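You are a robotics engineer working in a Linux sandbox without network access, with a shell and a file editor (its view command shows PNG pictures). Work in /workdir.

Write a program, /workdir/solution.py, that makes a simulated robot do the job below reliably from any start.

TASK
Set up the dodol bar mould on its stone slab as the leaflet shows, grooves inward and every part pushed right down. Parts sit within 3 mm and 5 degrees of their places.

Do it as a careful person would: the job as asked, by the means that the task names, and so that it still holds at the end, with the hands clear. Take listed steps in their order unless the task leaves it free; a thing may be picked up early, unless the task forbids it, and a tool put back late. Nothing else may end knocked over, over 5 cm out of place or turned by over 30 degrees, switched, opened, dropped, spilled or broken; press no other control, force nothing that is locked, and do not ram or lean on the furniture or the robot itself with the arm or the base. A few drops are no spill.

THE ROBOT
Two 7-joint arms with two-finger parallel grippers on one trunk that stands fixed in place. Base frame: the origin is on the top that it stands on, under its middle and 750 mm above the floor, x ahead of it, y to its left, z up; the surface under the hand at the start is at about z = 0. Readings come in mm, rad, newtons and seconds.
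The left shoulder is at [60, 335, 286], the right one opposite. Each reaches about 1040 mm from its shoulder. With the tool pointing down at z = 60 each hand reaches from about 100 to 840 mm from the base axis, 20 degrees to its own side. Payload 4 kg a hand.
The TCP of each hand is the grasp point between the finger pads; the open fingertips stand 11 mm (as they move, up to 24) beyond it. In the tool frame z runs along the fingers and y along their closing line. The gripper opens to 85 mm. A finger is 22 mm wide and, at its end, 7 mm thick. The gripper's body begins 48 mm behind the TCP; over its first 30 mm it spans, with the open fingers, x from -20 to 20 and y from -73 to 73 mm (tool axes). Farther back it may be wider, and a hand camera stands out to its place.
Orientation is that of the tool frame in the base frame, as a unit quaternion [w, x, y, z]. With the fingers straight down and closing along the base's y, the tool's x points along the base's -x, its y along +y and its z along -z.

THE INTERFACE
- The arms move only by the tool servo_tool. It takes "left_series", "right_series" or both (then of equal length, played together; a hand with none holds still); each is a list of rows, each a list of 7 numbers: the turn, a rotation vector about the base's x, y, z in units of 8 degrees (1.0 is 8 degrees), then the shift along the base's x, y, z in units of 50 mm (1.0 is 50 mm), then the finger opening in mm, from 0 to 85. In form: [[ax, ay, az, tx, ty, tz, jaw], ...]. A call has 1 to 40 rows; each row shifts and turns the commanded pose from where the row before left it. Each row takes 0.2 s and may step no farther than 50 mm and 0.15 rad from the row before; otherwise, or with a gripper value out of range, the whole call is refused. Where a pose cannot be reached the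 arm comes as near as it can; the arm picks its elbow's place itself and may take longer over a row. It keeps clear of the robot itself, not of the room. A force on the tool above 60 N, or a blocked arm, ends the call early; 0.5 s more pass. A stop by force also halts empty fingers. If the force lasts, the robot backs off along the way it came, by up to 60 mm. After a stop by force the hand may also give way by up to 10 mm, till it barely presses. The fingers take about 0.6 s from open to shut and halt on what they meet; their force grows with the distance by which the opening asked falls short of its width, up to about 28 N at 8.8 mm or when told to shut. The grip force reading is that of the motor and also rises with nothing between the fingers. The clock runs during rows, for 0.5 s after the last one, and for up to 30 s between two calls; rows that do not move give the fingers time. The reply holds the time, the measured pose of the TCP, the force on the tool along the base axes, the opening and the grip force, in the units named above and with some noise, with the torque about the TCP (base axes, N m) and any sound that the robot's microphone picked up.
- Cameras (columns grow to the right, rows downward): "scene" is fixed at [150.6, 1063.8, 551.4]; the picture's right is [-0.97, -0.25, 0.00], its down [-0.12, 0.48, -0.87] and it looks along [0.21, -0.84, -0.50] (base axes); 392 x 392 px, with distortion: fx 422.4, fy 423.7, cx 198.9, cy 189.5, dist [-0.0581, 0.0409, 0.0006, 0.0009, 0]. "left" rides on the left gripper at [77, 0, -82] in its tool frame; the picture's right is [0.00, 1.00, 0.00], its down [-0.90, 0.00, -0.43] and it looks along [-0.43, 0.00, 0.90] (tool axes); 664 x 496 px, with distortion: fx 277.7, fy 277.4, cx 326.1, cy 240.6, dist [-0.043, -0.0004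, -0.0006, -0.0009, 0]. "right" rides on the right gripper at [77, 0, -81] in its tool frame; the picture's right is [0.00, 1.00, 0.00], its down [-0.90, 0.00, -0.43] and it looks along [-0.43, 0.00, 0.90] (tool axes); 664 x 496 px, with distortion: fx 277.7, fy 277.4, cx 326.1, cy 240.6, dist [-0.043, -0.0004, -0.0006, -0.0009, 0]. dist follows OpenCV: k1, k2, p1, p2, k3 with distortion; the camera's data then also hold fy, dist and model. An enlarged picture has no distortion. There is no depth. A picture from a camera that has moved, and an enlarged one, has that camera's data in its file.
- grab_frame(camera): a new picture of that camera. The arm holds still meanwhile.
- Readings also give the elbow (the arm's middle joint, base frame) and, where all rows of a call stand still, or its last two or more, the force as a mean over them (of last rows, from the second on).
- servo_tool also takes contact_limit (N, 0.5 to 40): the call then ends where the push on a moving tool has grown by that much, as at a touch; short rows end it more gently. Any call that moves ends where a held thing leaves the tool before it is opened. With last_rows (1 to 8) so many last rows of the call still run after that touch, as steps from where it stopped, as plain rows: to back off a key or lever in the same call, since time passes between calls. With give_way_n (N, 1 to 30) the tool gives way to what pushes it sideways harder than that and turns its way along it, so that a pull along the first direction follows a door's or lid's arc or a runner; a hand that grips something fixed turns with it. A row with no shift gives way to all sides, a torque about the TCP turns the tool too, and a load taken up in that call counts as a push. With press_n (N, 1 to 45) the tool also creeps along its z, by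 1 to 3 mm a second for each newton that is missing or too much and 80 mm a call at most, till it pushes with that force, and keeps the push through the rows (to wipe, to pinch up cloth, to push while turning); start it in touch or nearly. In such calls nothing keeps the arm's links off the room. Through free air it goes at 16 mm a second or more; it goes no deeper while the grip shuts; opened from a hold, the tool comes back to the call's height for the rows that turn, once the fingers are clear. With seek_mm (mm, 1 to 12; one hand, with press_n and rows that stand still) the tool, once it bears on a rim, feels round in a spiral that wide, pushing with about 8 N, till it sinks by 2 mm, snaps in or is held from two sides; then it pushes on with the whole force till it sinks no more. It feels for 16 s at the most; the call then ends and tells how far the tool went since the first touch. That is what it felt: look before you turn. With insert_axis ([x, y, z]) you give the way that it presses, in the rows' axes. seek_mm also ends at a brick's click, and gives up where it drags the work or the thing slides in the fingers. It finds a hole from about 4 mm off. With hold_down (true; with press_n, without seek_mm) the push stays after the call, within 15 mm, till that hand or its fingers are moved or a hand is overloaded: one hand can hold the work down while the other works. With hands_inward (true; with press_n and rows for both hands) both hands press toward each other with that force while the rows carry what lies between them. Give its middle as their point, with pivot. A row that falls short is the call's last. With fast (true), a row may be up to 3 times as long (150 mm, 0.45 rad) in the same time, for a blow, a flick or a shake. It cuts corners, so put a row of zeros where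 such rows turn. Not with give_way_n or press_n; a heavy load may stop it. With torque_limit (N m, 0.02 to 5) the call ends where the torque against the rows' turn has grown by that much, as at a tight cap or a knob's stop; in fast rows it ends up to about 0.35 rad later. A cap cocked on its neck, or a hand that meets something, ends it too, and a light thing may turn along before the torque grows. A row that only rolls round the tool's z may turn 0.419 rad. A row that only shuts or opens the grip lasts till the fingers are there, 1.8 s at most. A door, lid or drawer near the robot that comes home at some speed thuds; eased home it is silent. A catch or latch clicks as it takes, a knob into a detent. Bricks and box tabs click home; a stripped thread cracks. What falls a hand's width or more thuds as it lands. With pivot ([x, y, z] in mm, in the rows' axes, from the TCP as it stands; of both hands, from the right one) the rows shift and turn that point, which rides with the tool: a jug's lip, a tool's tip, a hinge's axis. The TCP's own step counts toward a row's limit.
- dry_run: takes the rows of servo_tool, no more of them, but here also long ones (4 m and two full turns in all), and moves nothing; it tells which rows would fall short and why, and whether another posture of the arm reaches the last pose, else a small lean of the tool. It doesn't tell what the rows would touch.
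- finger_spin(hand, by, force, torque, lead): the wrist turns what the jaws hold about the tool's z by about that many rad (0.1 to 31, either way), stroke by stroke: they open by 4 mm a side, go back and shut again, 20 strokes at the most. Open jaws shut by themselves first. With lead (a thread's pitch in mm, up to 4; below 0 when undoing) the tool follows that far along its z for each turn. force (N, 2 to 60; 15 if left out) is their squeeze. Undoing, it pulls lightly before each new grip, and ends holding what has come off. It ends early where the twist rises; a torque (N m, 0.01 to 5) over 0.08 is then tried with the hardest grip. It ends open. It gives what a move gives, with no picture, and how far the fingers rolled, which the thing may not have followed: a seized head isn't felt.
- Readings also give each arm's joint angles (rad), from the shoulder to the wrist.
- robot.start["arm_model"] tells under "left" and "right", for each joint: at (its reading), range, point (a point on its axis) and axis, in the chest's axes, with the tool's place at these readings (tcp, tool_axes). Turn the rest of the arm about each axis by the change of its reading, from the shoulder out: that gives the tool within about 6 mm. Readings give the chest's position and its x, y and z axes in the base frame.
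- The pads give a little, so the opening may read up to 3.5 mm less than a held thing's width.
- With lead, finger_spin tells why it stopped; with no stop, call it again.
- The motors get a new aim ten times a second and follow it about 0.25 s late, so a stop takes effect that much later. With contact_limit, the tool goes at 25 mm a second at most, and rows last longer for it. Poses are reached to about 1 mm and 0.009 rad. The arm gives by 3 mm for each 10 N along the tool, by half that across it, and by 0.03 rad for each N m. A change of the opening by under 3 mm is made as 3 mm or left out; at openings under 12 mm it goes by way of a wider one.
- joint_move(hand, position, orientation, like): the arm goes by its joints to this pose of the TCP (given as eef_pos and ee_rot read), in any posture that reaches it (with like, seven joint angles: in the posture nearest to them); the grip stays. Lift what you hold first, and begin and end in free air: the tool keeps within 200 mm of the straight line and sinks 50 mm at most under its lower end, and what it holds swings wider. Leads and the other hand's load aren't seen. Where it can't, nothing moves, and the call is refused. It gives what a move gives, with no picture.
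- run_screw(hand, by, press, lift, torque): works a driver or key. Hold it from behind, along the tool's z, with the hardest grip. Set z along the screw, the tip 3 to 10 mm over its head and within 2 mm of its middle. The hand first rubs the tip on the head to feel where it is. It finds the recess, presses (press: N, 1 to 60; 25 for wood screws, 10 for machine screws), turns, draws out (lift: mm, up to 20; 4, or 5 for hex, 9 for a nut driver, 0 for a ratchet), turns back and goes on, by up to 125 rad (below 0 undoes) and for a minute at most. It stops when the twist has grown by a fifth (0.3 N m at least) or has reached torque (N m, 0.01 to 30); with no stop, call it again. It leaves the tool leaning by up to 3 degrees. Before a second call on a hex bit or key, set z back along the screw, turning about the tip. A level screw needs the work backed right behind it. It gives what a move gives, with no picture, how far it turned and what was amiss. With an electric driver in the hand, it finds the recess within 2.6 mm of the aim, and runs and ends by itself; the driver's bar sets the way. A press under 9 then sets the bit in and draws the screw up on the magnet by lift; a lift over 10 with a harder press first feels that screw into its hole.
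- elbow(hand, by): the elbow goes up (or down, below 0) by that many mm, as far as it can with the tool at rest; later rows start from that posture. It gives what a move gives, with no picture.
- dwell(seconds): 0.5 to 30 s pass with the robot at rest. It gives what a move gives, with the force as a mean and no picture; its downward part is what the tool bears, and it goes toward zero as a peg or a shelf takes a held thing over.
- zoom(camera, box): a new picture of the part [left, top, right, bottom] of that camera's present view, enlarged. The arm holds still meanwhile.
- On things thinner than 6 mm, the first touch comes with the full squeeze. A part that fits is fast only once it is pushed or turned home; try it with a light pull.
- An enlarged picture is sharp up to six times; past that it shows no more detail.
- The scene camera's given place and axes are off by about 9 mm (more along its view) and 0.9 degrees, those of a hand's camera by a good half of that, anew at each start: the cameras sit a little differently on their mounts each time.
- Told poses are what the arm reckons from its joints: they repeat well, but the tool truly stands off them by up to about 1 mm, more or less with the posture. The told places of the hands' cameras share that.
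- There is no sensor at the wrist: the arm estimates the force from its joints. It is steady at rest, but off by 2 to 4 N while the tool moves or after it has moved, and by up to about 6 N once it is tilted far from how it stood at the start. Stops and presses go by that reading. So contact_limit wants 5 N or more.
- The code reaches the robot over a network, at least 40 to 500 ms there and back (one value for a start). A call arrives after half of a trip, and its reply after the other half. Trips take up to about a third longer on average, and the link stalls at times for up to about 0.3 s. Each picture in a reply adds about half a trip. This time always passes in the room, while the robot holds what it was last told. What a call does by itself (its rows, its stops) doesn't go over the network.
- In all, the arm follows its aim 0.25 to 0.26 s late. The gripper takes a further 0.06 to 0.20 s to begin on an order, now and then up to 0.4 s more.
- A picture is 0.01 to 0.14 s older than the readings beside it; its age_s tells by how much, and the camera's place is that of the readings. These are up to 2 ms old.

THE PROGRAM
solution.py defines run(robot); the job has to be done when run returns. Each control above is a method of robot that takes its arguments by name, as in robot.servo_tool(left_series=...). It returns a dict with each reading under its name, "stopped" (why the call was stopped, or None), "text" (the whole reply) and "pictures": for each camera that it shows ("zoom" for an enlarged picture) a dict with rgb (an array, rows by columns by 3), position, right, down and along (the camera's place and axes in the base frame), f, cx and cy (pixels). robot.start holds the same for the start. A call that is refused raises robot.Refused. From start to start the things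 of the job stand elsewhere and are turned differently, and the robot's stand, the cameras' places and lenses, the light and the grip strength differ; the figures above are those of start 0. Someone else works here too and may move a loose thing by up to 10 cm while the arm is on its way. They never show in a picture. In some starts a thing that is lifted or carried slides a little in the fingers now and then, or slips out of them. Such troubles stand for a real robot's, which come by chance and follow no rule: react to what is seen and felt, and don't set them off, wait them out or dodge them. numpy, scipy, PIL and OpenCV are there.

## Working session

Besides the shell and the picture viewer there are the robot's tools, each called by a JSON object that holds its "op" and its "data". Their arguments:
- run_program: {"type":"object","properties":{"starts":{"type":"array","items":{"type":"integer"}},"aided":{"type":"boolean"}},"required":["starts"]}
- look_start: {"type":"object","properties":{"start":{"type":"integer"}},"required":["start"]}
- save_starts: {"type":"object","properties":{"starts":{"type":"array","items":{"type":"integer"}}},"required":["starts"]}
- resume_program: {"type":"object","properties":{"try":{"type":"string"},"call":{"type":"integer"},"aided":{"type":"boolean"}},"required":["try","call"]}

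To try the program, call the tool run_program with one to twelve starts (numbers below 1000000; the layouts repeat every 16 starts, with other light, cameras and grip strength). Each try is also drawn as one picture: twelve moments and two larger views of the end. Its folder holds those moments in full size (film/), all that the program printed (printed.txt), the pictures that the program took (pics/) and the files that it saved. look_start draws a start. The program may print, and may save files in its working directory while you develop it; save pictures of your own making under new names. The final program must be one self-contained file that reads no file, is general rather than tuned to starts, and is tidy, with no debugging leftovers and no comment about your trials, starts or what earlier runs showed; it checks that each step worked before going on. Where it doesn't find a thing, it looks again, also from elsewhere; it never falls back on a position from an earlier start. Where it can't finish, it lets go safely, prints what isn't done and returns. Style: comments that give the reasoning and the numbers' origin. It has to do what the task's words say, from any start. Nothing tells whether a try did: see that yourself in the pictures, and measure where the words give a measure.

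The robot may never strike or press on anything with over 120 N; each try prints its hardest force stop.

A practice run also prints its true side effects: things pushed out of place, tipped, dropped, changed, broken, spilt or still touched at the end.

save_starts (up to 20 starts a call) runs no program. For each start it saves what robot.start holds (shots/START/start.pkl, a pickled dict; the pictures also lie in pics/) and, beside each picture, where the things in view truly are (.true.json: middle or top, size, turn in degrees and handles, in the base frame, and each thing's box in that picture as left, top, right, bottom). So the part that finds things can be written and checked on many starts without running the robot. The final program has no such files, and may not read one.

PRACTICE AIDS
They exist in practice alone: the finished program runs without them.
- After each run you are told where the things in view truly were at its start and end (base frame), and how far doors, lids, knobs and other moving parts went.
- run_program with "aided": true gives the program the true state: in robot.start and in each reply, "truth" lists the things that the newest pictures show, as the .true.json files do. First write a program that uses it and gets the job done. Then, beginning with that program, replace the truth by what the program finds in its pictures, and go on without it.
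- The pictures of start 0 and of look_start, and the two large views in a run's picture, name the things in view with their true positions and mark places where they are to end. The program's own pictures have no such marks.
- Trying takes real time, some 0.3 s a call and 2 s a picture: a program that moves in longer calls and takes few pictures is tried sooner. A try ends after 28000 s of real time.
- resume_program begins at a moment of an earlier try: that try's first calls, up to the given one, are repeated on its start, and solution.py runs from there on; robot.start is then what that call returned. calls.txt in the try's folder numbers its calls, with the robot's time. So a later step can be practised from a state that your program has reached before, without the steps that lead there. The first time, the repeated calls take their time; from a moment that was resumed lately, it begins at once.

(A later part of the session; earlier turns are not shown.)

```bash
cd /workdir; cat src/00_head.py src/01_dev.py src/10_geometry.py src/20_shapes.py src/30_kinematics.py
```

```text
"""Set up the dodol bar mould: two rails on the slab's pins, two end boards, three dividers, two tie clips.

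The hands' cameras survey the table. Each thing is found by its colour and measured by laying the edges of a
model onto the edges in the pictures. One hand fetches a part and hovers over its place while the other hand's
camera watches from the side; the part is lined up, lowered by touch, pushed right down, let go and checked.
After any mishap the hands are cleared, the table is surveyed anew, and the work goes on from what is seen.
"""
import os, pickle, time, traceback  # dev
SHOTS = []  # dev
DEBUG = globals().get("DEBUG")  # dev
T0 = time.time()  # dev
LOG = None if 'mont' in globals() else open('log.txt', 'w')  # dev
def note(*a):  # dev
    np.set_printoptions(precision=2, suppress=True, linewidth=200)  # dev
    print(f"[{time.time() - T0:5.0f} p{len(SHOTS)}]", *(round(float(x), 2) if isinstance(x, (float, np.floating)) else x for x in a), flush=True, file=LOG)  # dev
def show(T):  # dev
    return f"[{T[0,3]:.1f} {T[1,3]:.1f} {T[2,3]:.1f}] y{heading(T[:3,0]):.1f} p{np.degrees(np.arcsin(np.clip(T[2,0],-1,1))):.1f} r{np.degrees(np.arctan2(T[2,1],T[2,2])):.1f}"  # dev
def six(T):  # dev
    return to_vector(T) * [1, 1, 1, 57.3, 57.3, 57.3]  # dev
def draw(view, things, around, name):  # dev
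    im = np.clip(view.smooth, 0, 255).astype(np.uint8)[:, :, ::-1].copy()  # dev
    for m in match_all([view], things, around, 1):  # dev
        for p, o, t, sc in zip(m.pixels, m.offset, m.trust, m.scale):  # dev
            cv2.circle(im, tuple(np.round(p * 8).astype(int).tolist()), 7, (0, 255, 0) if t > .3 and abs(o) < .6 + .2 * sc else (0, 0, 255), -1, cv2.LINE_AA, 3)  # dev
    cv2.imwrite(f"v{view.number:03d}_{name}.jpg", im)  # dev
def dump(name, views, things):  # dev
    b = lambda B: (B.centres, B.halves, B.axes)  # dev
    pickle.dump(dict(views=[dict(jpg=cv2.imencode(".png", np.clip(v.smooth + .5, 0, 255).astype(np.uint8))[1], lens=v.lens, station=v.station.world(), mount=v.mount.local, blockers=b(v.blockers), table=v.table, arm=v.arm.name, number=v.number) for v in views], things=[(t.kind, t.world()) for t in things]), open(f"d{len(SHOTS):03d}_{name}.pkl", "wb"))  # dev
import collections
import contextlib
import functools
import itertools

import cv2
import numpy as np
from scipy.spatial.transform import Rotation

# ---------------------------------------------------------------------------
# Geometry. Poses are 4 x 4 matrices in mm; angles that are named are degrees.
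# ---------------------------------------------------------------------------
X, Y, Z = np.eye(3)
DICE = np.random.default_rng(0)


def pose(place=(0, 0, 0), axes=None):
    T = np.eye(4)
    T[:3, 3] = place
    if axes is not None:
        T[:3, :3] = axes
    return T


def shift(x=0.0, y=0.0, z=0.0):
    return pose((x, y, z))


def rodrigues(vector):
    return cv2.Rodrigues(np.asarray(vector, float))[0]


def turn(axis, degrees):
    return pose(axes=rodrigues(np.radians(degrees) * axis))


def inverse(T):
    return np.linalg.inv(T)


def carry(T, points):
    return np.asarray(points, float) @ T[:3, :3].T + T[:3, 3]


def to_vector(T):
    """Shift (mm) and rotation vector (rad) of a pose."""
    return np.r_[T[:3, 3], Rotation.from_matrix(T[:3, :3]).as_rotvec()]


def from_vector(v):
    return pose(v[:3], rodrigues(v[3:]))


def apart(A, B):
    """Distance (mm) and angle (degrees) between two poses."""
    v = to_vector(inverse(A) @ B)
    return length(v[:3]), np.degrees(length(v[3:]))


def length(v):
    return np.sqrt(np.einsum("...i,...i->...", v, v))


def unit(v):
    return v / np.maximum(length(v), 1e-9)[..., None]


def cross(a, b):
    return a[..., [1, 2, 0]] * b[..., [2, 0, 1]] - a[..., [2, 0, 1]] * b[..., [1, 2, 0]]


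def heading(v):
    return np.degrees(np.arctan2(v[1], v[0]))


def raised(T, height):
    return shift(z=height) @ T


class Boxes:
    """A set of oriented boxes; all sight and collision tests use these."""

    def __init__(self, centres=(), halves=(), axes=None):
        self.centres = np.reshape(centres, (-1, 3)).astype(float)
        self.halves = np.reshape(halves, (-1, 3)).astype(float)
        self.axes = np.tile(np.eye(3), (len(self.centres), 1, 1)) if axes is None else np.reshape(axes, (-1, 3, 3))

    @staticmethod
    def spanning(*spans):
        """Axis-aligned boxes, each given as (x0, x1, y0, y1, z0, z1)."""
        s = np.reshape(spans, (-1, 3, 2)).astype(float)
        return Boxes(s.mean(2), np.abs(s[..., 1] - s[..., 0]) / 2)

    @staticmethod
    def bar(a, b, half_x, half_y):
        """A box from point a to point b, with one side as near to x as can be."""
        a, b = np.asarray(a, float), np.asarray(b, float)
        z = unit(b - a)
        y = unit(cross(z, X if abs(z[0]) < 0.99 else Z))
        return Boxes((a + b) / 2, (half_x, half_y, length(b - a) / 2), np.c_[cross(y, z), y, z])

    @staticmethod
    def join(sets):
        sets = [Boxes(), *sets]
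        return Boxes(*(np.concatenate([getattr(s, k) for s in sets]) for k in ("centres", "halves", "axes")))

    def __add__(self, other):
        return Boxes.join([self, other])

    def moved(self, T):
        return Boxes(carry(T, self.centres), self.halves, T[:3, :3] @ self.axes)

    def grown(self, margin):
        return Boxes(self.centres, np.maximum(self.halves + margin, 0.05), self.axes)

    def corners(self):
        signs = np.array(list(itertools.product((-1, 1), repeat=3)))
        return self.centres[:, None] + (signs * self.halves[:, None]) @ self.axes.transpose(0, 2, 1)

    def hold(self, points):
        """For each point, whether it lies in a box."""
        return (np.abs((points - self.centres[:, None]) @ self.axes) < self.halves[:, None]).all(2).any(0)

    def hides(self, points, eye):
        """For each point, whether a box lies between it and the eye."""
        if len(points) == 0:
            return np.zeros(0, bool)
        sight, offsets = points.mean(0) - eye, self.centres - eye
        aside = offsets - np.clip(offsets @ sight / (sight @ sight), 0, 1)[:, None] * sight
        near = length(aside) < length(self.halves) + length(points - eye - sight).max()
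        into = self.axes[near].transpose(0, 2, 1)
        ray = into @ (points - eye).T + 1e-9
        middle, reach = into @ offsets[near][..., None] / ray, self.halves[near][..., None] / np.abs(ray)
        enter, leave = (middle - reach).max(1), (middle + reach).min(1)
        return ((enter < leave) & (enter < 1) & (enter > 0)).any(0)

    def gap(self, other, limit=60.0):
        """Clearance to another set, by separating axes; below 0 they overlap."""
        d = other.centres[None] - self.centres[:, None]
        spheres = length(self.halves)[:, None] + length(other.halves)
        i, j = np.nonzero(length(d) - spheres < limit)
        if len(i) == 0:
            return limit
        A, B = self.axes[i].transpose(0, 2, 1), other.axes[j].transpose(0, 2, 1)
        tests = np.concatenate([A, B, unit(cross(A[:, :, None], B[:, None])).reshape(-1, 9, 3)], 1)
        room = (np.abs(tests @ d[i, j][..., None]) - np.abs(tests @ self.axes[i]) @ self.halves[i][..., None]
                - np.abs(tests @ other.axes[j]) @ other.halves[j][..., None])[..., 0]
        room[length(tests) < 0.5] = -np.inf
        return min(limit, room.max(1).min())


# ---------------------------------------------------------------------------
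# The things. Sizes are measured in enlarged pictures, places in the leaflet's
# view from above. In a part's frame x is its length, y its thickness, z up.
# ---------------------------------------------------------------------------
SLAB_TOP = 27.0        # above the table
PIN_X, PIN_Y = 105.0, 56.0
RAIL_Y = 55.0          # the holes sit 1 mm off the rail's middle, away from the grooves
PIN_LENGTH = 25.0
RAIL_HEIGHT = 42.0
END_X = 82.0           # wide grooves, 13 mm for a board of 12
DIVIDER_X = 39.0       # narrow grooves, 5 mm for a divider of 4
PEG_LENGTH = 12.0
TRAY_TOP = 8.0         # the white boards that the parts come on


class Shape:
    """Solid boxes, and points along the edges that show in a picture."""

    SPACING = 1.5

    def __init__(self):
        self.solid, self.core, self.steel, self.rows, self.skins = Boxes(), Boxes(), Boxes(), [], {}

    def edge(self, a, b, normals, widths, radius=0.0, side=0):
        """A straight edge between two faces; a and b lie on the axis of its rounding."""
        a, b = np.array(a, float), np.array(b, float)
        whole = length(b - a)
        margin = min(1.5, whole / 3)  # corners pull the edge search off
        count = max(1, round((whole - 2 * margin) / self.SPACING))
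        for s in margin + (np.arange(count) + 0.5) * (whole - 2 * margin) / count:
            self.rows.append([*(a + (b - a) * s / whole), *unit(b - a), *normals[0], *normals[1], *widths, radius, side])

    def block(self, span, radius=0.0):
        """The solid of a box. Its core is a little smaller, so as not to hide its own edges."""
        self.solid += Boxes.spanning(span)
        self.core += Boxes.spanning(span).grown(-0.3 - 0.3 * radius)

    def box(self, span, radius, bottom=True):
        self.block(span, radius)
        middle, half = self.solid.centres[-1], self.solid.halves[-1]
        for k, i, j in ((0, 1, 2), (1, 0, 2), (2, 0, 1)):
            for si, sj in itertools.product((-1, 1), repeat=2):
                if j == 2 and sj < 0 and not bottom:
                    continue
                ni, nj, along = si * np.eye(3)[i], sj * np.eye(3)[j], np.eye(3)[k] * (half[k] - radius)
                at = middle + (ni + nj) * (half - radius)
                self.edge(at - along, at + along, (ni, nj), (2 * half[j], 2 * half[i]), radius)
        return self

    def rim(self, centre, radius, face, width, inward):
        """The circle where a flat face meets the wall of a hole or a peg."""
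        for angle in np.linspace(0, 2 * np.pi, round(2 * np.pi * radius / self.SPACING), endpoint=False):
            out = np.array([np.cos(angle), np.sin(angle), 0])
            self.rows.append([*(centre + radius * out), *cross(Z, out), *face, *(-out if inward else out),
                              width, width, 0, 0])

    def peg(self, x, y, foot, tip, radius):
        """An upright pin with a 2 mm chamfer at its tip."""
        way = np.sign(tip - foot)
        self.solid += Boxes.spanning((x - radius, x + radius, y - radius, y + radius, foot, tip))
        self.core += Boxes(self.solid.centres[-1], self.solid.halves[-1] * [0.55, 0.55, 0.9])
        for side in (-1, 1):
            self.edge((x, y, foot), (x, y, tip - 2 * way), (0 * Z, 0 * Z), (0, 0), radius, side)

    def skin(self, colour, span, spacing):
        """Points on the faces of a box, each with its face's normal times the area that it stands for."""
        box, points, patches = Boxes.spanning(span), [], []
        middle, half = box.centres[0], box.halves[0]
        for (k, i, j), side in itertools.product(((0, 1, 2), (1, 0, 2), (2, 0, 1)), (-1, 1)):
            area = 4 * half[i] * half[j]
            count = int(np.ceil(np.sqrt(area) / spacing * 4))
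            p = np.full((count, 3), side * half[k])
            p[:, i] = ((np.arange(count) + 0.5) / count * 2 - 1) * half[i]
            p[:, j] = (((np.arange(count) + 1) * 0.618034 % 1) * 2 - 1) * half[j]
            points += list(middle + p)
            patches += [side * area / max(count, 1) * np.eye(3)[k]] * count
        points, patches = np.array(points), np.array(patches)
        bare = ~self.core.hold(points + 2 * unit(patches))  # not where two of its boxes join
        self.skins[colour] = points[bare], patches[bare]
        return self

    def finish(self):
        rows = np.array(self.rows)
        self.points, self.tangents = rows[:, 0:3], rows[:, 3:6]
        self.normals = rows[:, 6:12].reshape(-1, 2, 3)
        self.widths, self.radii, self.sides = rows[:, 12:14], rows[:, 14], rows[:, 15]
        self.ranks = np.arange(len(rows)) * 0.618034 % 1  # any cut of these ranks thins the points evenly
        self.half = np.abs(self.solid.corners()).max((0, 1))
        return self


def rail_shape():
    """240 x 20 x 42 mm, with grooves 5 mm deep on its +y side and a 9 mm hole through each end."""
    shape, h = Shape(), RAIL_HEIGHT / 2
    grooves = [(END_X, 6.5), (DIVIDER_X, 2.5), (0, 2.5), (-DIVIDER_X, 2.5), (-END_X, 6.5)]
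    cuts = [120, *(x + s * w for x, w in grooves for s in (1, -1)), -120]
    # The solid leaves the holes free: the middle, the wall outside them, the two ends, and then the lands.
    shape.solid = Boxes.spanning((-100.5, 100.5, -10, 5, -h, h), (-120, 120, -10, -5.5, -h, h),
                                 (-120, -109.5, -10, 10, -h, h), (109.5, 120, -10, 10, -h, h))
    shape.core = Boxes.spanning((-120, 120, -10, 5, -h, h)).grown(-0.3)
    outline = [(-120, -10), (120, -10)]
    for a, b in zip(cuts[::2], cuts[1::2]):
        shape.block((b, a, 3.5, 10, -h, h))
        outline += [(a, 5), (a, 10), (b, 10), (b, 5)]
    outline = np.array([(x, y, 0.0) for x, y in outline[:2] + outline[3:-1]])
    sides = np.roll(outline, -1, 0) - outline
    lengths, normals = length(sides), cross(unit(sides), Z)
    for i, (a, side) in enumerate(zip(outline, sides)):
        for up in (Z, -Z):
            shape.edge(a + h * up, a + side + h * up, (up, normals[i]), (15, RAIL_HEIGHT))
        if cross(sides[i - 1], side)[2] > 0:  # the inner corners of a groove lie in the dark
            shape.edge(a - h * Z, a + h * Z, (normals[i - 1], normals[i]), (lengths[i - 1], lengths[i]))
    for x, up in itertools.product((-PIN_X, PIN_X), (Z, -Z)):
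        shape.rim(x * X + (RAIL_Y - PIN_Y) * Y + h * up, 4.5, up, 6, inward=True)
    return shape.skin("wood", (-120, 120, -10, 10, -h, h), 12).finish()


def board_shape(thickness, height, colour):
    span = (-49.5, 49.5, -thickness / 2, thickness / 2, -height / 2, height / 2)
    return Shape().box(span, 0.8).skin(colour, span, 10).finish()


def clip_shape():
    """A steel strip with two pegs below and a black grip on top; the origin is mid-height."""
    strip, grip = (-66, 66, -7.8, 7.8, -5, -1), (-22, 22, -6, 6, -1, 17)
    shape = Shape().box(strip, 0.5).box(grip, 2.5, bottom=False).skin("black", grip, 6).skin("steel", strip, 9)
    for x in (-PIN_Y, PIN_Y):
        shape.peg(x, 0, -5, -5 - PEG_LENGTH, 4)
    shape.steel = Boxes.spanning((-67, 67, -9, 9, -18, 0))
    return shape.finish()


def slab_shape():
    """The origin is the middle of the top face."""
    shape = Shape().box((-130, 130, -85, 85, -SLAB_TOP, 0), 2, bottom=False)
    for x, y in itertools.product((-PIN_X, PIN_X), (-PIN_Y, PIN_Y)):
        shape.peg(x, y, 0, PIN_LENGTH, 4)
    return shape.skin("stone", (-130, 130, -85, 85, 0, 0), 8).finish()


def tray_shape():
    """A parts board; the origin is the middle of its top face."""
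    shape = Shape().box((-155, 155, -135, 135, -TRAY_TOP, 0), 2, bottom=False)
    return shape.skin("white", (-155, 155, -135, 135, 0, 0), 10).finish()


def leaflet_shape():
    """The origin is the middle of its lower edge; its prop stands behind the face."""
    shape = Shape().box((-210, 210, 0, 2, 0, 300), 0).skin("other", (-210, 210, 0, 0, 0, 300), 10)
    shape.solid += Boxes.spanning((-210, 210, 0, 130, 0, 200))
    return shape.finish()


def stand_shape(spans):
    """What stands on a parts board, in the board's frame."""
    shape = Shape()
    for span in spans:
        shape.box(span, 0.5, bottom=False)
    return shape.finish()


SHAPES = {
    "rail": rail_shape(),
    "end board": board_shape(12, 42, "wood"),
    "divider": board_shape(4, 52, "teal"),
    "clip": clip_shape(),
    "slab": slab_shape(),
    "tray": tray_shape(),
    "rests": stand_shape((x - 14, x + 14, -35, 35, 0, 14) for x in (55, 120)),
    "fins": stand_shape((x + s * gap, x + s * (gap + 4), -35, 35, 0, 11) for s in (-1, 1)
                        for x, gap in ((-110, 2.8), (-55, 2.8), (0, 2.8), (60.5, 6.8), (121, 6.8))),
    "leaflet": leaflet_shape(),
}
PARTS = {"rail": 2, "divider": 3, "end board": 2, "clip": 2}  # how many there are, the easiest to see first
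# The places of the parts in the slab's frame, in the leaflet's order of work.
SLOTS = {
    "rail": [turn(Z, a) @ shift(0, -RAIL_Y, RAIL_HEIGHT / 2) for a in (0, 180)],
    "end board": [shift(x, 0, 21) @ turn(Z, 90) for x in (-END_X, END_X)],
    "divider": [shift(x, 0, 26) @ turn(Z, 90) for x in (-DIVIDER_X, 0, DIVIDER_X)],
    "clip": [shift(x, 0, RAIL_HEIGHT + 5) @ turn(Z, 90) for x in (-PIN_X, PIN_X)],
}
# How far above its place a part meets the pins, grooves or holes that take it.
ENTRY = {"rail": PIN_LENGTH, "end board": RAIL_HEIGHT, "divider": RAIL_HEIGHT, "clip": PEG_LENGTH}
# How far off (mm) it may be there. All have 0.5 mm of play; pins have a 2 mm chamfer, boards 0.8 mm roundings.
LEEWAY = {"rail": 1.2, "end board": 0.8, "divider": 0.8, "clip": 1.2}
# The half turns that leave a part as it was.
SYMMETRIES = {kind: [np.eye(4)] + [turn(axis, 180) for axis in axes] for kind, axes in
              {"rail": [Y], "end board": [X, Y, Z], "divider": [X, Y, Z], "clip": [Z]}.items()}
TABLE = Boxes.spanning((-300, 1000, -1200, 1200, -300, 0))
DARK = {"leaflet": SHAPES["leaflet"].solid.grown(3), "fins": SHAPES["fins"].solid.grown(2),
        "slab": Boxes.spanning(*((s * 129, s * 132, -87, 87, -SLAB_TOP, 1) for s in (-1, 1)),
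                               *((-132, 132, s * 84, s * 87, -SLAB_TOP, 1) for s in (-1, 1)))}
# Things that can only slide and turn on the table: their pose at x = y = 0 with no turn.
STANDING = {"slab": shift(z=SLAB_TOP), "tray": shift(z=TRAY_TOP), "leaflet": shift(z=5.5) @ turn(X, -30)}


def fingertip(opening):
    """How far the tips stand beyond the TCP. They swing on links of 57 mm: 11 mm open, 24 mm nearly shut."""
    return 24 - 57.15 * (1 - np.sqrt(1 - (opening / 114.3 - 0.094) ** 2))


def finger_boxes(opening):
    """Fingers and their linkage in the tool frame."""
    tip, h = fingertip(opening), opening / 2
    swing = np.radians(40.6) - np.arcsin(opening / 114.3 - 0.094) - 0.12
    crank = np.array([30.6 + 31.7 * np.cos(swing), -83.5 + 31.7 * np.sin(swing)])
    knuckle, elbow = (h + 7.5, tip - 44.5), (h + 25.5, tip - 51)
    bars = [((h + 3.75, tip), (h + 3.75, tip - 38), 11, 3.75), ((h + 6, tip - 12), (h + 11, tip - 48), 11, 5),
            ((h + 2, tip - 42), (h + 31, tip - 52), 14, 7), ((13, -77.5), knuckle, 19.5, 6),
            (elbow, crank, 14, 7), ((30.6, -83.5), crank + [5, 0], 12, 8)]
    return Boxes.join(Boxes.bar((0, s * a[0], a[1]), (0, s * b[0], b[1]), wide, thick)
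                      for a, b, wide, thick in bars for s in (-1, 1))


# Palm, gripper body, wrist, and the cameras that stand out from them (tool frame).
PALM = Boxes.spanning((-22, 22, -38, 38, -80, -62), (-34, 34, -42, 42, -145, -78))
WRIST = Boxes.spanning((-46, 46, -46, 46, -350, -145))
CAMERAS = Boxes.spanning((30, 100, -22, 22, -125, -68), (-68, -30, -22, 22, -115, -68), (30, 90, -48, 48, -205, -150))
# The stand between the arms: a round foot, a plate, and a pole that leans back.
STAND = (Boxes.spanning((-50, 50, -50, 50, 0, 60), (-90, 88, -35, 35, 60, 100))
         + Boxes.bar((20, 0, 90), (-100, 0, 700), 28, 28))


@functools.lru_cache(64)
def hand_boxes(opening, margin=5):
    """The whole hand, with a margin round all but the fingers."""
    return finger_boxes(opening) + (PALM + WRIST + CAMERAS).grown(margin)


class Chain:
    """Kinematics of one arm, from the joint axes that the robot tells."""

    def __init__(self, model, chest):
        self.limits = np.array(model["range"])
        self.points = carry(chest, model["point"])
        self.axes = unit(np.array(model["axis"]) @ chest[:3, :3].T)
        self.tool = chest @ pose(model["tcp"], Rotation.from_matrix(np.array(model["tool_axes"]).T).as_matrix())
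        # Restate the model for all readings at zero: the arm then stands straight
        # up, and its axes lie along z and y by turns.
        frames = self.frames(-np.array(model["at"]))
        self.points = np.array([carry(F, p) for F, p in zip(frames, self.points)])
        self.axes = np.array([F[:3, :3] @ a for F, a in zip(frames, self.axes)])
        self.tool = frames[-1] @ self.tool
        self.signs = np.sign(self.axes[np.arange(7), [2, 1, 2, 1, 2, 1, 2]])
        self.shoulder = np.r_[self.points[0, :2], self.points[1, 2]]
        self.upper, self.fore = np.diff(self.points[[1, 3, 5], 2])
        self.wrist_in_tool = carry(inverse(self.tool), self.points[5])

    def frames(self, q):
        F, frames = np.eye(4), []
        for point, axis, angle in zip(self.points, self.axes, q):
            R = rodrigues(axis * angle)
            F = F @ pose(point - R @ point, R)
            frames.append(F)
        return frames

    def forward(self, q):
        """Tool pose and the places of shoulder, elbow and wrist."""
        F = self.frames(q)
        return F[6] @ self.tool, np.array([carry(F[i], self.points[i]) for i in (1, 3, 5)])

    def postures(self, T, swivel):
        """Joint angles that reach T with joint 3 at swivel (0: elbow straight up)."""
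        wrist = carry(T, self.wrist_in_tool)
        aim, q = wrist.copy(), np.zeros(7)
        for _ in range(3):  # later rounds take out the few mm by which the axes miss each other
            d = aim - self.shoulder
            cosine = (d @ d - self.upper ** 2 - self.fore ** 2) / (2 * self.upper * self.fore)
            if abs(cosine) >= 1:
                return []
            bend = np.arccos(cosine)
            out, side = self.fore * np.sin(bend) * np.array([np.cos(swivel), np.sin(swivel)])
            if np.hypot(*d[:2]) <= abs(side):
                return []
            ahead = np.sqrt(d[:2] @ d[:2] - side ** 2)
            q[:4] = self.signs[:4] * [np.arctan2(d[1], d[0]) - np.arctan2(side, ahead),
                                      np.arctan2(ahead, d[2]) - np.arctan2(out, self.upper + self.fore * cosine),
                                      swivel, bend]
            F = self.frames(q[:4])[3]
            aim += wrist - carry(F, self.points[5])
        M = F[:3, :3].T @ T[:3, :3] @ self.tool[:3, :3].T
        euler = np.array([np.arctan2(M[1, 2], M[0, 2]), np.arccos(np.clip(M[2, 2], -1, 1)),
                          np.arctan2(M[2, 1], -M[2, 0])])
        both = [euler, euler * [1, -1, 1] + [np.pi, 0, np.pi]]
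        return [np.r_[q[:4], (self.signs[4:] * e + np.pi) % (2 * np.pi) - np.pi] for e in both]

    def slack(self, q):
        """How far (rad) each joint is from its nearer stop."""
        return np.minimum(q - self.limits[:, 0], self.limits[:, 1] - q)
```

```bash
cd /workdir; cat src/40_vision.py src/50_search.py
```

```text
# ---------------------------------------------------------------------------
# Measuring: the models' edges are laid onto the edges in the pictures.
# ---------------------------------------------------------------------------
class Node:
    """A pose that a fit may adjust, given relative to its parent."""

    def __init__(self, local, parent=None):
        self.local, self.parent = local, parent

    def world(self):
        return self.local if self.parent is None else self.parent.world() @ self.local

    def lineage(self):
        return [(self, self.world())] + ([] if self.parent is None else self.parent.lineage())

    def hang_on(self, parent):
        """Ride on another parent (or on none) from now on, without moving."""
        self.local = self.world() if parent is None else inverse(parent.world()) @ self.world()
        self.parent = parent


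class Thing(Node):
    def __init__(self, kind, local, parent=None):
        super().__init__(local, parent)
        self.kind, self.shape = kind, SHAPES[kind]
        self.slot = None  # its place in the mould, once it is there

    def solid(self):
        return self.shape.solid.moved(self.world())


class View:
    """A picture. station is the tool's pose when it was taken, mount the camera's pose on the tool."""

    def __init__(self, picture, station, mount, blockers):
        self.lens = np.array([[picture["f"], 0, picture["cx"]], [0, picture.get("fy", picture["f"]), picture["cy"]], Z])
        self.focal, self.size = picture["f"], np.array(picture["rgb"].shape[1::-1])
        straight = cv2.initUndistortRectifyMap(self.lens, np.array(picture.get("dist", np.zeros(5)), float), None,
                                               self.lens, self.size.tolist(), cv2.CV_32FC1)
        self.smooth = cv2.remap(cv2.GaussianBlur(picture["rgb"][..., :3].astype(np.float32), (0, 0), 0.7), *straight,
                                cv2.INTER_LINEAR, borderMode=cv2.BORDER_REPLICATE)
        self.station, self.mount, self.blockers = station, mount, blockers
        self.table = self.colours = None  # the table's tints in it, and the colour maps once they are needed

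    def camera(self):
        return self.station.world() @ self.mount.local

    def project(self, points):
        """Pixels and depths of base-frame points; those behind the lens fall outside the picture."""
        M = self.lens @ inverse(self.camera())[:3]
        if points.size == 0:
            return points[..., :2], points[..., 2]
        pixels = cv2.perspectiveTransform(points.reshape(1, -1, 3).astype(float), M).reshape(*points.shape[:-1], 2)
        depth = points @ M[2, :3] + M[2, 3]
        pixels[depth <= 15] = -1e4
        return pixels, depth

    def inside(self, pixels, margin=0):
        within = np.abs(pixels - (self.size - 1) / 2) <= (self.size - 1) / 2 - margin
        return within[..., 0] & within[..., 1]

    def sample(self, image, pixels):
        return cv2.remap(image, pixels.astype(np.float32), None, cv2.INTER_LINEAR, borderMode=cv2.BORDER_REPLICATE)


# Wood on the wooden table differs in tint rather than in brightness, so tint counts more.
CONTRASTS = np.array([[0.33, 0.33, 0.33], [1.5, -1.5, 0], [0, 1.5, -1.5]])


class Match:
    """The visible edge points of a thing in a view, each with the picture's edge nearest to it."""

    def __init__(self, view, thing, others, reach):
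        self.view, self.thing = view, thing
        self.choose_points(others)
        if len(self.points):
            self.search(reach)

    def choose_points(self, others):
        view, shape, T = self.view, self.thing.shape, self.thing.world()
        eye = view.camera()[:3, 3]
        sight = carry(inverse(T), eye) - shape.points
        scale = view.focal / length(sight)  # pixels per mm
        sight = unit(sight)
        across = cross(shape.tangents, sight)
        facing = np.einsum("nkj,nj->nk", shape.normals, sight)
        spaced = shape.ranks < shape.SPACING * scale * length(across) / 5  # one in 5 pixels
        i = np.nonzero(spaced & ((facing > 0).any(1) | (shape.sides != 0)))[0]
        across, facing, scale, middle = unit(across[i]), facing[i], scale[i], unit(shape.normals[i].sum(1))
        # A rounded edge shows as its outline, or with both faces in sight as a crease on its middle.
        crease = (facing > 0).all(1)
        outward = across * np.where(shape.sides[i] != 0, shape.sides[i], np.sign((across * middle).sum(1)))[:, None]
        local = shape.points[i] + shape.radii[i, None] * np.where(crease[:, None], middle, outward)
        points = carry(T, local)
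        pixels, _ = view.project(points)
        k = np.nonzero(view.inside(pixels, 5))[0]
        k = k[~(shape.core.moved(T) + others + view.blockers).hides(points[k], eye)]
        way = unit(view.project(points[k] + 0.1 * shape.tangents[i[k]] @ T[:3, :3].T)[0] - pixels[k])
        self.points, self.pixels, self.scale, self.crease = local[k], pixels[k], scale[k], crease[k]
        self.way, self.normal = way, way[:, ::-1] * [-1, 1]
        # Doubt, in pixels: of the picture, of the model, of a crease's place on its
        # rounding, and of two edges that a narrow face brings close together.
        narrow = np.maximum(facing[k], 0) * shape.widths[i[k]] * self.scale[:, None]
        self.doubt = np.sqrt(0.3 ** 2 + self.scale ** 2 * (0.08 ** 2 + (0.5 * self.crease * shape.radii[i[k]]) ** 2)
                             + ((narrow * np.exp(-(narrow / 4) ** 2)) ** 2).sum(1))

    def search(self, reach):
        """Find the edge within reach (mm) across each point, to a fraction of a pixel."""
        self.reach = np.clip(reach * self.scale, 2.0, 30.0)
        most = int(self.reach.max()) + 3
        steps = np.arange(-most, most + 1.0)
        line = self.pixels[:, None] + steps[:, None] * self.normal[:, None]
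        profile = sum(self.view.sample(self.view.smooth, line + s * self.way[:, None]) for s in (-1.5, 0, 1.5)) / 3
        slope = (profile[:, 2:] - profile[:, :-2]) / 2
        strength = np.sqrt(cv2.transform(cv2.transform(slope, CONTRASTS) ** 2, np.ones((1, 3))))
        before, here, after = strength[:, :-2], strength[:, 1:-1], strength[:, 2:]
        steps = steps[2:-2]
        merit = np.sqrt(here) * np.exp(-(steps / self.reach[:, None]) ** 2)
        merit[(here < before) | (here <= after) | (np.abs(steps) > self.reach[:, None] + 0.5)] = 0
        at = np.arange(len(merit)), merit.argmax(1)
        bend = np.minimum(before[at] - 2 * here[at] + after[at], -1e-6)
        self.offset = steps[at[1]] + np.clip(0.5 * (before[at] - after[at]) / bend, -0.5, 0.5)
        # Grain and noise reach about 2.5 grey levels a pixel; a clear edge has 8 or more.
        self.trust = np.clip((here[at] - 2.5) / 5.5, 0, 1) * (merit[at] > 0)
        self.found = self.pixels + self.offset[:, None] * self.normal
        # Steel on a white board shows no edge where the picture is washed out.
        self.glare = self.thing.shape.steel.hold(self.points) & (profile[:, most - 1:most + 2].min((1, 2)) > 244)


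def fit(views, things, free, reaches, around=(), begun=None):
    """Adjust the free nodes till the things' edges lie on the pictures' edges.

    free maps each node to its doubt: three mm and three degrees about its pose in begun, or its present one.
    reaches (mm) narrow the edge search round by round; the things in around only hide others.
    Returns the covariance of each free node.
    """
    slot = {node: slice(6 * i, 6 * i + 6) for i, node in enumerate(free)}
    begun = begun or {node: node.local for node in free}
    stiffness = np.concatenate([np.r_[d[:3], np.radians(d[3:])] for d in free.values()]) ** -2.0
    for reach in reaches:
        matches = match_all(views, things, around, reach)
        for width in (0.6, 0.35, 0.25):
            H = np.diag(stiffness)
            b = -stiffness * np.concatenate([to_vector(inverse(begun[n]) @ n.local) for n in free])
            for m in matches:
                camera = m.view.camera()
                points = carry(m.thing.world(), m.points)
                pixels, depth = m.view.project(points)
                miss = ((pixels - m.found) * m.normal).sum(1)
                ray = carry(inverse(camera), points)[:, :2] / depth[:, None]
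                pull = np.c_[m.normal, -(m.normal * ray).sum(1)] @ camera[:3, :3].T * (m.view.focal / depth)[:, None]
                J = np.zeros((len(miss), len(b)))
                for sign, line in ((1, m.thing.lineage()), (-1, m.view.station.lineage() + [(m.view.mount, camera)])):
                    for node, T in line:
                        if node in slot:
                            g = sign * pull @ T[:3, :3]
                            J[:, slot[node]] += np.c_[g, cross(carry(inverse(T), points), g)]
                # Neighbouring points err together, so about eight of them count as one.
                cut = np.maximum(width * m.reach, 2 * m.doubt)
                weight = m.trust / m.doubt ** 2 / 8 / (1 + (miss / cut) ** 2) ** 2
                H += J.T @ (weight[:, None] * J)
                b -= J.T @ (weight * miss)
            step = np.linalg.solve(H, b)
            for node in free:
                node.local = node.local @ from_vector(step[slot[node]])
    covariance = np.linalg.inv(H)
    return {node: covariance[s, s] for node, s in slot.items()}


def match_all(views, things, around, reach):
    cores = {t: t.shape.core.moved(t.world()) for t in (*things, *around)}
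    matches = []
    for thing in things:
        others = Boxes.join(c for t, c in cores.items() if t is not thing)
        matches += [Match(view, thing, others, reach) for view in views]
    return [m for m in matches if len(m.points)]


def with_riders(thing, around):
    """A thing and what is built on it, which hides its edges but has edges of its own."""
    return [thing, *(t for t in around if t.parent is thing)]


def support(views, thing, around=(), slack=0.4):
    """The share of a thing's visible edge points that lie on an edge (within slack mm), and their number."""
    hits = []
    for m in match_all(views, with_riders(thing, around), around, 2 * slack):
        hit = np.minimum(2 * m.trust, 1) * (np.abs(m.offset) < 0.6 + slack * m.scale + m.doubt)
        hits += hit[~m.glare].tolist()
    return sum(hits) / max(len(hits), 1), len(hits)


def thrown(T, doubt):
    """A random pose within the doubt about T."""
    return T @ from_vector(0.8 * DICE.normal(size=6) * np.r_[doubt[:3], np.radians(doubt[3:])])


def best_fit(views, thing, free, reaches, around=(), tries=8, enough=0.93):
    """A fit can catch on a neighbouring edge, so it starts anew from elsewhere within the doubt till it is good."""
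    begun, best = {node: node.local for node in free}, (-1, None)
    for attempt in range(tries):
        for node, doubt in free.items():
            node.local = thrown(begun[node], doubt) if attempt else begun[node]
        fit(views, with_riders(thing, around), free, reaches, around, begun)
        share = support(views, thing, around)[0]
        if share > best[0]:
            best = share, {node: node.local for node in free}
        if share >= enough:
            break
    for node in free:
        node.local = best[1][node]
    return best[0]


# ---------------------------------------------------------------------------
# Finding: a thing is where its outline covers its own colour in all pictures.
# ---------------------------------------------------------------------------
def ramp(values, zero, one):
    return np.clip((values - zero) / (one - zero), 0, 1)


def tints(rgb):
    """Redness, yellowness and brightness, as logarithms, so that shade and colour cast only add to them."""
    r, g, b = np.moveaxis(np.log(rgb + 8), -1, 0)
    return np.stack([r - g - 0.37 * (g - b), g - b, g])  # 0.37: the slope along which the table's grain varies


def table_tints(view, span):
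    """The table's tints between two values of y, which stand for the picture's colour cast; None if too little shows."""
    spots = np.stack(np.meshgrid(np.arange(60, 500, 10), np.arange(*span, 10), 0), -1).reshape(-1, 3)
    pixels = view.project(spots)[0]
    red, yellow, bright = tints(view.sample(view.smooth, pixels[None])[0])
    wooden = view.inside(pixels) & (red > 0.02) & (yellow > 0.16) & (bright > 4.2)
    return np.median([red[wooden], yellow[wooden], bright[wooden]], 1) if wooden.sum() > 120 else None


def colour_maps(view):
    """How well each pixel fits each material, from -100 to 100. The bounds lie midway between the materials."""
    red, yellow, bright = tints(view.smooth) - view.table[:, None, None].astype(np.float32)
    not_blue = ramp(yellow, -0.5, -0.42)
    grey = ramp(red, -0.03, -0.07) * ramp(red, -0.26, -0.2) * ramp(yellow, -0.04, -0.12) * not_blue
    pale = bright + 2 * (yellow + 0.28)  # the boards are a warm white, the stone a cool grey
    wood, shade = ramp(red, 0.03, 0.07), 0.5 * ramp(bright, -0.6, -0.8)  # in deep shade no tint can be ruled out
    maps = {
        "wood": np.maximum(wood, shade),
        "teal": np.maximum(ramp(red, -0.17, -0.25) * not_blue, shade),
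        "black": grey * ramp(bright, 0.1, -0.25),
        "steel": grey,  # it mirrors what is round it, so it may be of any brightness
        "stone": grey * ramp(pale, 0.35, 0.2) * ramp(bright, -0.55, -0.35),
        "white": grey * ramp(pale, 0.1, 0.3),
        "other": np.maximum(wood, ramp(yellow, -0.1, -0.18)),
        "wall": ramp(red, -0.025, -0.05) * ramp(yellow, -0.14, -0.08),
    }
    return {name: (200 * share - 100).astype(np.int8) for name, share in maps.items()}


def cover(view, boxes):
    """The pixels that the boxes cover."""
    mask = np.zeros(view.size[::-1], np.uint8)
    corners, along = boxes.corners(), np.linspace(0, 1, 7)[:, None]
    ends = np.array([(i, i | bit) for i in range(8) for bit in (1, 2, 4) if not i & bit])
    frames = corners[:, ends[:, 0], None] * (1 - along) + corners[:, ends[:, 1], None] * along
    for pixels, depth in zip(*view.project(frames.reshape(-1, 84, 3))):
        if (depth > 15).sum() > 2:
            cv2.fillConvexPoly(mask, cv2.convexHull(pixels[depth > 15].round().astype(np.int32)), 1)
    return mask > 0


class Search:
    """A hunt for one kind of thing among the pixels that no known thing accounts for."""

    def __init__(self, kind, views, known):
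        self.kind, self.views, self.known, self.shape = kind, views, known, SHAPES[kind]
        self.maps = {colour: [np.pad(self.evidence(view, colour), 1) for view in views] for colour in self.shape.skins}
        self.solids = Boxes.join(t.solid().grown(-1) for t in known if kind in PARTS)
        self.probes = self.shape.points[self.shape.ranks < 35 / len(self.shape.ranks)]

    def evidence(self, view, colour):
        """The colour's map, with 0 wherever a known thing accounts for what the pixel shows."""
        def covered(kinds, margin=0):
            return cover(view, Boxes.join(t.solid().grown(margin) for t in self.known if t.kind in kinds))

        view.colours = view.colours or colour_maps(view)
        votes, robot = view.colours[colour], cover(view, view.blockers)
        # A known thing may hide the one sought, and its own colour proves nothing.
        unknown = (covered(PARTS, 2) | robot) & (votes < 0)
        unknown |= covered([kind for kind in SHAPES if colour in SHAPES[kind].skins or self.kind in STANDING], 2)
        if colour not in ("wood", "teal"):  # the robot itself is black, grey and white
            unknown |= robot
        if colour == "black":  # so are the flanks of slab and fins, and the leaflet's print
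            unknown |= cover(view, Boxes.join(DARK[t.kind].moved(t.world()) for t in self.known if t.kind in DARK))
            # A face of it that catches the light is as grey as the stone.
            votes = np.where(covered(["slab"]), np.minimum(votes, -view.colours["stone"]),
                             np.maximum(votes, np.minimum(view.colours["stone"], 30)))
        if colour == "steel":  # it stands out only against the coloured parts and the table, short of its grey walls
            y = next(t.local[1, 3] for t in self.known if t.kind == "slab")
            table = Boxes.spanning(*((x, x + 130, y - 480, y + 480, 0, 0) for x in range(80, 600, 130)))
            unknown |= covered(SHAPES, 3) & ~covered(PARTS, -1.5) | ~cover(view, table)
        if colour == "stone":  # parts may stand on the slab and shade it
            unknown |= (votes < 0) & np.any([view.colours[other] > 0 for other in ("wood", "teal", "black")], 0)
        return votes * ~unknown

    def votes(self, colour, i, points):
        pixels, votes = self.views[i].project(points)[0] + 1.5, self.maps[colour][i]
        rows, columns = votes.shape  # the maps have a border of zeros
        return votes[pixels[:, 1].clip(0, rows - 1).astype(int), pixels[:, 0].clip(0, columns - 1).astype(int)]

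    def seeds(self, spots):
        """The spots that show one of the colours in most pictures that see them."""
        votes = np.array([[self.votes(colour, i, spots) for i in range(len(self.views))] for colour in self.maps], np.float32)
        seen = (votes != 0).sum(1)
        return spots[((seen >= min(3, len(self.views))) & (votes.sum(1) > 40 * seen)).any(0)]

    def score(self, poses):
        """For each pose, the area (mm^2) of its own colours that it covers in all pictures, less that of any other."""
        places, turned, total = poses[:, :3, 3], poses[:, :3, :3].transpose(0, 2, 1), np.zeros(len(poses))
        for colour, (points, patches) in self.shape.skins.items():
            points, patches = places[:, None] + points @ turned, patches @ turned
            for i, view in enumerate(self.views):
                near = np.nonzero(view.inside(view.project(places)[0], -150))[0]
                shown = (patches[near] @ unit(view.camera()[:3, 3] - places[near])[..., None])[..., 0]
                votes = self.votes(colour, i, points[near].reshape(-1, 3)).reshape(shown.shape)
                total[near] += (np.maximum(shown, 0) * votes).sum(1) / 100
        sunk = self.solids.hold((places[:, None] + self.probes @ turned).reshape(-1, 3)).reshape(len(poses), -1)
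        return total - 5 * sunk.mean(1) * np.abs(total)  # sunk into known things by a fifth, it has no merit left

    def scatter(self, seeds, count):
        """Random poses about the seeds; parts mostly stand or lie on a long face."""
        angles = DICE.uniform(-180, 180, (count, 3))
        poses = np.tile(np.eye(4), (count, 1, 1))
        poses[:, :3, 3] = seeds[DICE.integers(len(seeds), size=count)]
        if self.kind in STANDING:
            poses[:, 2, 3], angles[:, 1:] = 0, 0
        else:
            resting = np.arange(count) % 5 > 0
            angles[resting, 1:] = angles[resting, 1:].round(-1) % 20 * [0, 9]
        poses[:, :3, :3] = Rotation.from_euler("ZYX", angles, degrees=True).as_matrix()
        return poses @ STANDING.get(self.kind, np.eye(4))

    def shaken(self, poses, size):
        """Each pose shifted by about size mm, and turned so that its edges move as far."""
        count, half = len(poses), self.shape.half
        size = size * DICE.uniform(0.2, 1.3, (count, 1))
        steps, turns = DICE.normal(size=(2, count, 3)) * size * (DICE.random((2, count, 3)) < 0.6)
        poses = poses.copy()
        if self.kind in STANDING:
            poses[:, :2, 3] += steps[:, :2]
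            poses[:, :3, :3] = Rotation.from_rotvec(turns * Z / half[0]).as_matrix() @ poses[:, :3, :3]
        else:
            turns /= [max(half[1:]), half[0], half[0]]
            turns[::5, 0] = DICE.uniform(-np.pi, np.pi, len(turns[::5]))  # the outline changes little with the roll
            poses[:, :3, :3] = poses[:, :3, :3] @ Rotation.from_rotvec(turns).as_matrix()
            poses[:, :3, 3] += steps
            poses[:, 2, 3] = np.maximum(poses[:, 2, 3], -(poses[:, 2, :3] @ self.probes.T).min(1) - 2)
        return poses

    def best(self, seeds, barred=Boxes()):
        """Breed poses outside the barred boxes: the best of each round are shaken, ever more gently, to give the next."""
        poses = self.scatter(seeds, 900)
        scores = self.score(poses)
        for size in np.geomspace(0.17, 0.015, 14) * self.shape.half.max() + 1:
            keep = np.argsort(-scores)[:16]
            young = self.shaken(np.repeat(poses[keep], 10, 0), size)
            young = young[~barred.hold(young[:, :3, 3])]
            poses, scores = np.r_[poses[keep], young], np.r_[scores[keep], self.score(young)]
        return poses[scores.argmax()]


def lookalikes(kind, T):
    """The poses that the coloured outline can hardly tell from T, though the edges can."""
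    if kind in STANDING:
        return [T]
    level = turn(Z, heading(T[:3, 0]))
    if kind == "clip":  # only its grip is black; the strip may lie on any side of that, or the grip under the strip
        grips = [shift(*carry(T, 8 * Z)) @ level] + [T @ shift(z=8)] * int(abs(T[2, 0]) > 0.2)
        return [*(grip @ turn(X, angle) @ shift(z=-8) for grip in grips for angle in (0, 90, -90, 180)),
                T @ shift(z=-3) @ turn(X, 180) @ shift(z=3)]
    level = shift(*T[:3, 3]) @ level @ turn(X, 90 * (abs(T[2, 1]) > abs(T[2, 2])))
    return [T, level] + ([T @ turn(Z, 180), level @ turn(Z, 180)] if kind == "rail" else [])


def nearest_views(views, place, count):
    """The views that show a place, the nearest first."""
    seeing = [v for v in views if v.inside(v.project(place[None])[0], -40)[0]
              and not v.blockers.hides(place[None], v.camera()[:3, 3])[0]]
    return sorted(seeing, key=lambda v: length(v.camera()[:3, 3] - place))[:count]


def at_rest(part, solids):
    """Whether a part is borne up: however it tips, its middle can't sink by 4 mm without meeting something."""
    T, sunk = part.world(), min(solids.gap(part.solid(), 1), 0) - 0.3
    arms = np.maximum(part.shape.half[[1, 0, 0]], part.shape.half[[2, 2, 1]])
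    tips = [np.zeros(3), *(s * mm * np.eye(3)[k] / arms[k] for k in range(3) for s in (-1, 1) for mm in (3, 5, 8))]
    return all(solids.gap(part.shape.solid.moved(raised(T @ pose(axes=rodrigues(tip)), -4)), 1) < sunk for tip in tips)


def settle(guess, views, known, doubt, rounds=10):
    """Fit a thing from ever new starts about a guess and about the best fit so far. Returns (support, thing)."""
    kind, solids = guess.kind, Boxes.join(t.solid() for t in known) + TABLE
    floors = Boxes.join(t.solid() for t in known if t.kind in ("tray", "slab")) + TABLE
    reaches = (20, 10, 4, 1.5) if kind in STANDING else (6, 3, 1.5)

    def attempt(T, throw):
        for _ in range(10 * (kind in PARTS)):  # its shadow makes a dark part seem lower than it can be
            if floors.gap(guess.shape.solid.moved(T), 1) < -1:
                T = raised(T, 1.5)
        thing = Thing(kind, thrown(T, doubt) if throw else T)
        fit(views, [thing], {thing: doubt}, reaches, known, {thing: T})
        share, count = support(views, thing, known)
        if kind in PARTS and share > 0.4:  # it can't be sunk into anything, and is hardly afloat
            sunk = solids.gap(thing.solid()) < -4 or solids.hold(thing.local[None, :3, 3])[0]
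            share *= 0 if sunk else 1 if at_rest(thing, solids) else 0.85
        return share * min(1, count / 100), thing

    best = 0, guess
    for n in range(rounds):
        starts = lookalikes(kind, (best[1] if n % 2 else guess).local)
        best = max(best, *(attempt(T, n > 1) for T in starts), key=lambda r: r[0])
        if best[0] > 0.93 - 0.01 * n or kind in PARTS and n > 2 and best[0] < 0.5:
            break
    if kind == "rail":
        best = max(best, attempt(best[1].local @ turn(Z, 180), False), key=lambda r: r[0])
    return best


def find(kind, views, known, spots):
    """Find one more thing of a kind about the spots. Returns None if the pictures show none."""
    search = Search(kind, views, known)
    seeds = search.seeds(spots)
    seeds = seeds[~Boxes.join(t.solid().grown(3) for t in known if kind in PARTS).hold(seeds)]
    doubt = {"clip": (4, 4, 5, 8, 6, 12), "leaflet": (20, 5, 3, 0.5, 0.5, 2), "slab": (5, 5, 1, 0.2, 0.2, 2),
             "tray": (5, 5, 1, 0.2, 0.2, 2)}.get(kind, (7, 3, 3, 6, 2, 2))
    best, barred = (0.68, None), Boxes()
    for n in range(16 if kind in PARTS else 6):
        if len(seeds) < 2 or best[0] > max(0.76, 0.88 - 0.02 * n):
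            break
        if barred.hold(seeds).all():
            barred = Boxes()
        guess = Thing(kind, search.best(seeds[~barred.hold(seeds)], barred))
        seeing = views if kind in STANDING else nearest_views(views, guess.local[:3, 3], 8)
        share, thing = settle(guess, seeing, known, doubt)
        if search.score(thing.local[None])[0] < 0:  # the fit has slid off the colour, along some edge
            share *= 0.75
        best = max(best, (share, thing), key=lambda r: r[0])
        if DEBUG: print('   guess',kind,show(guess.local),search.score(guess.local[None]).round(),'->',round(share,2),show(thing.local),search.score(thing.local[None]).round())  # dev
        if kind in PARTS and (share < 0.5 or n % 3 == 2):  # a fair fit may get better at another try
            barred += Boxes(guess.local[:3, 3], (45, 45, 100))
    return best[1]
```

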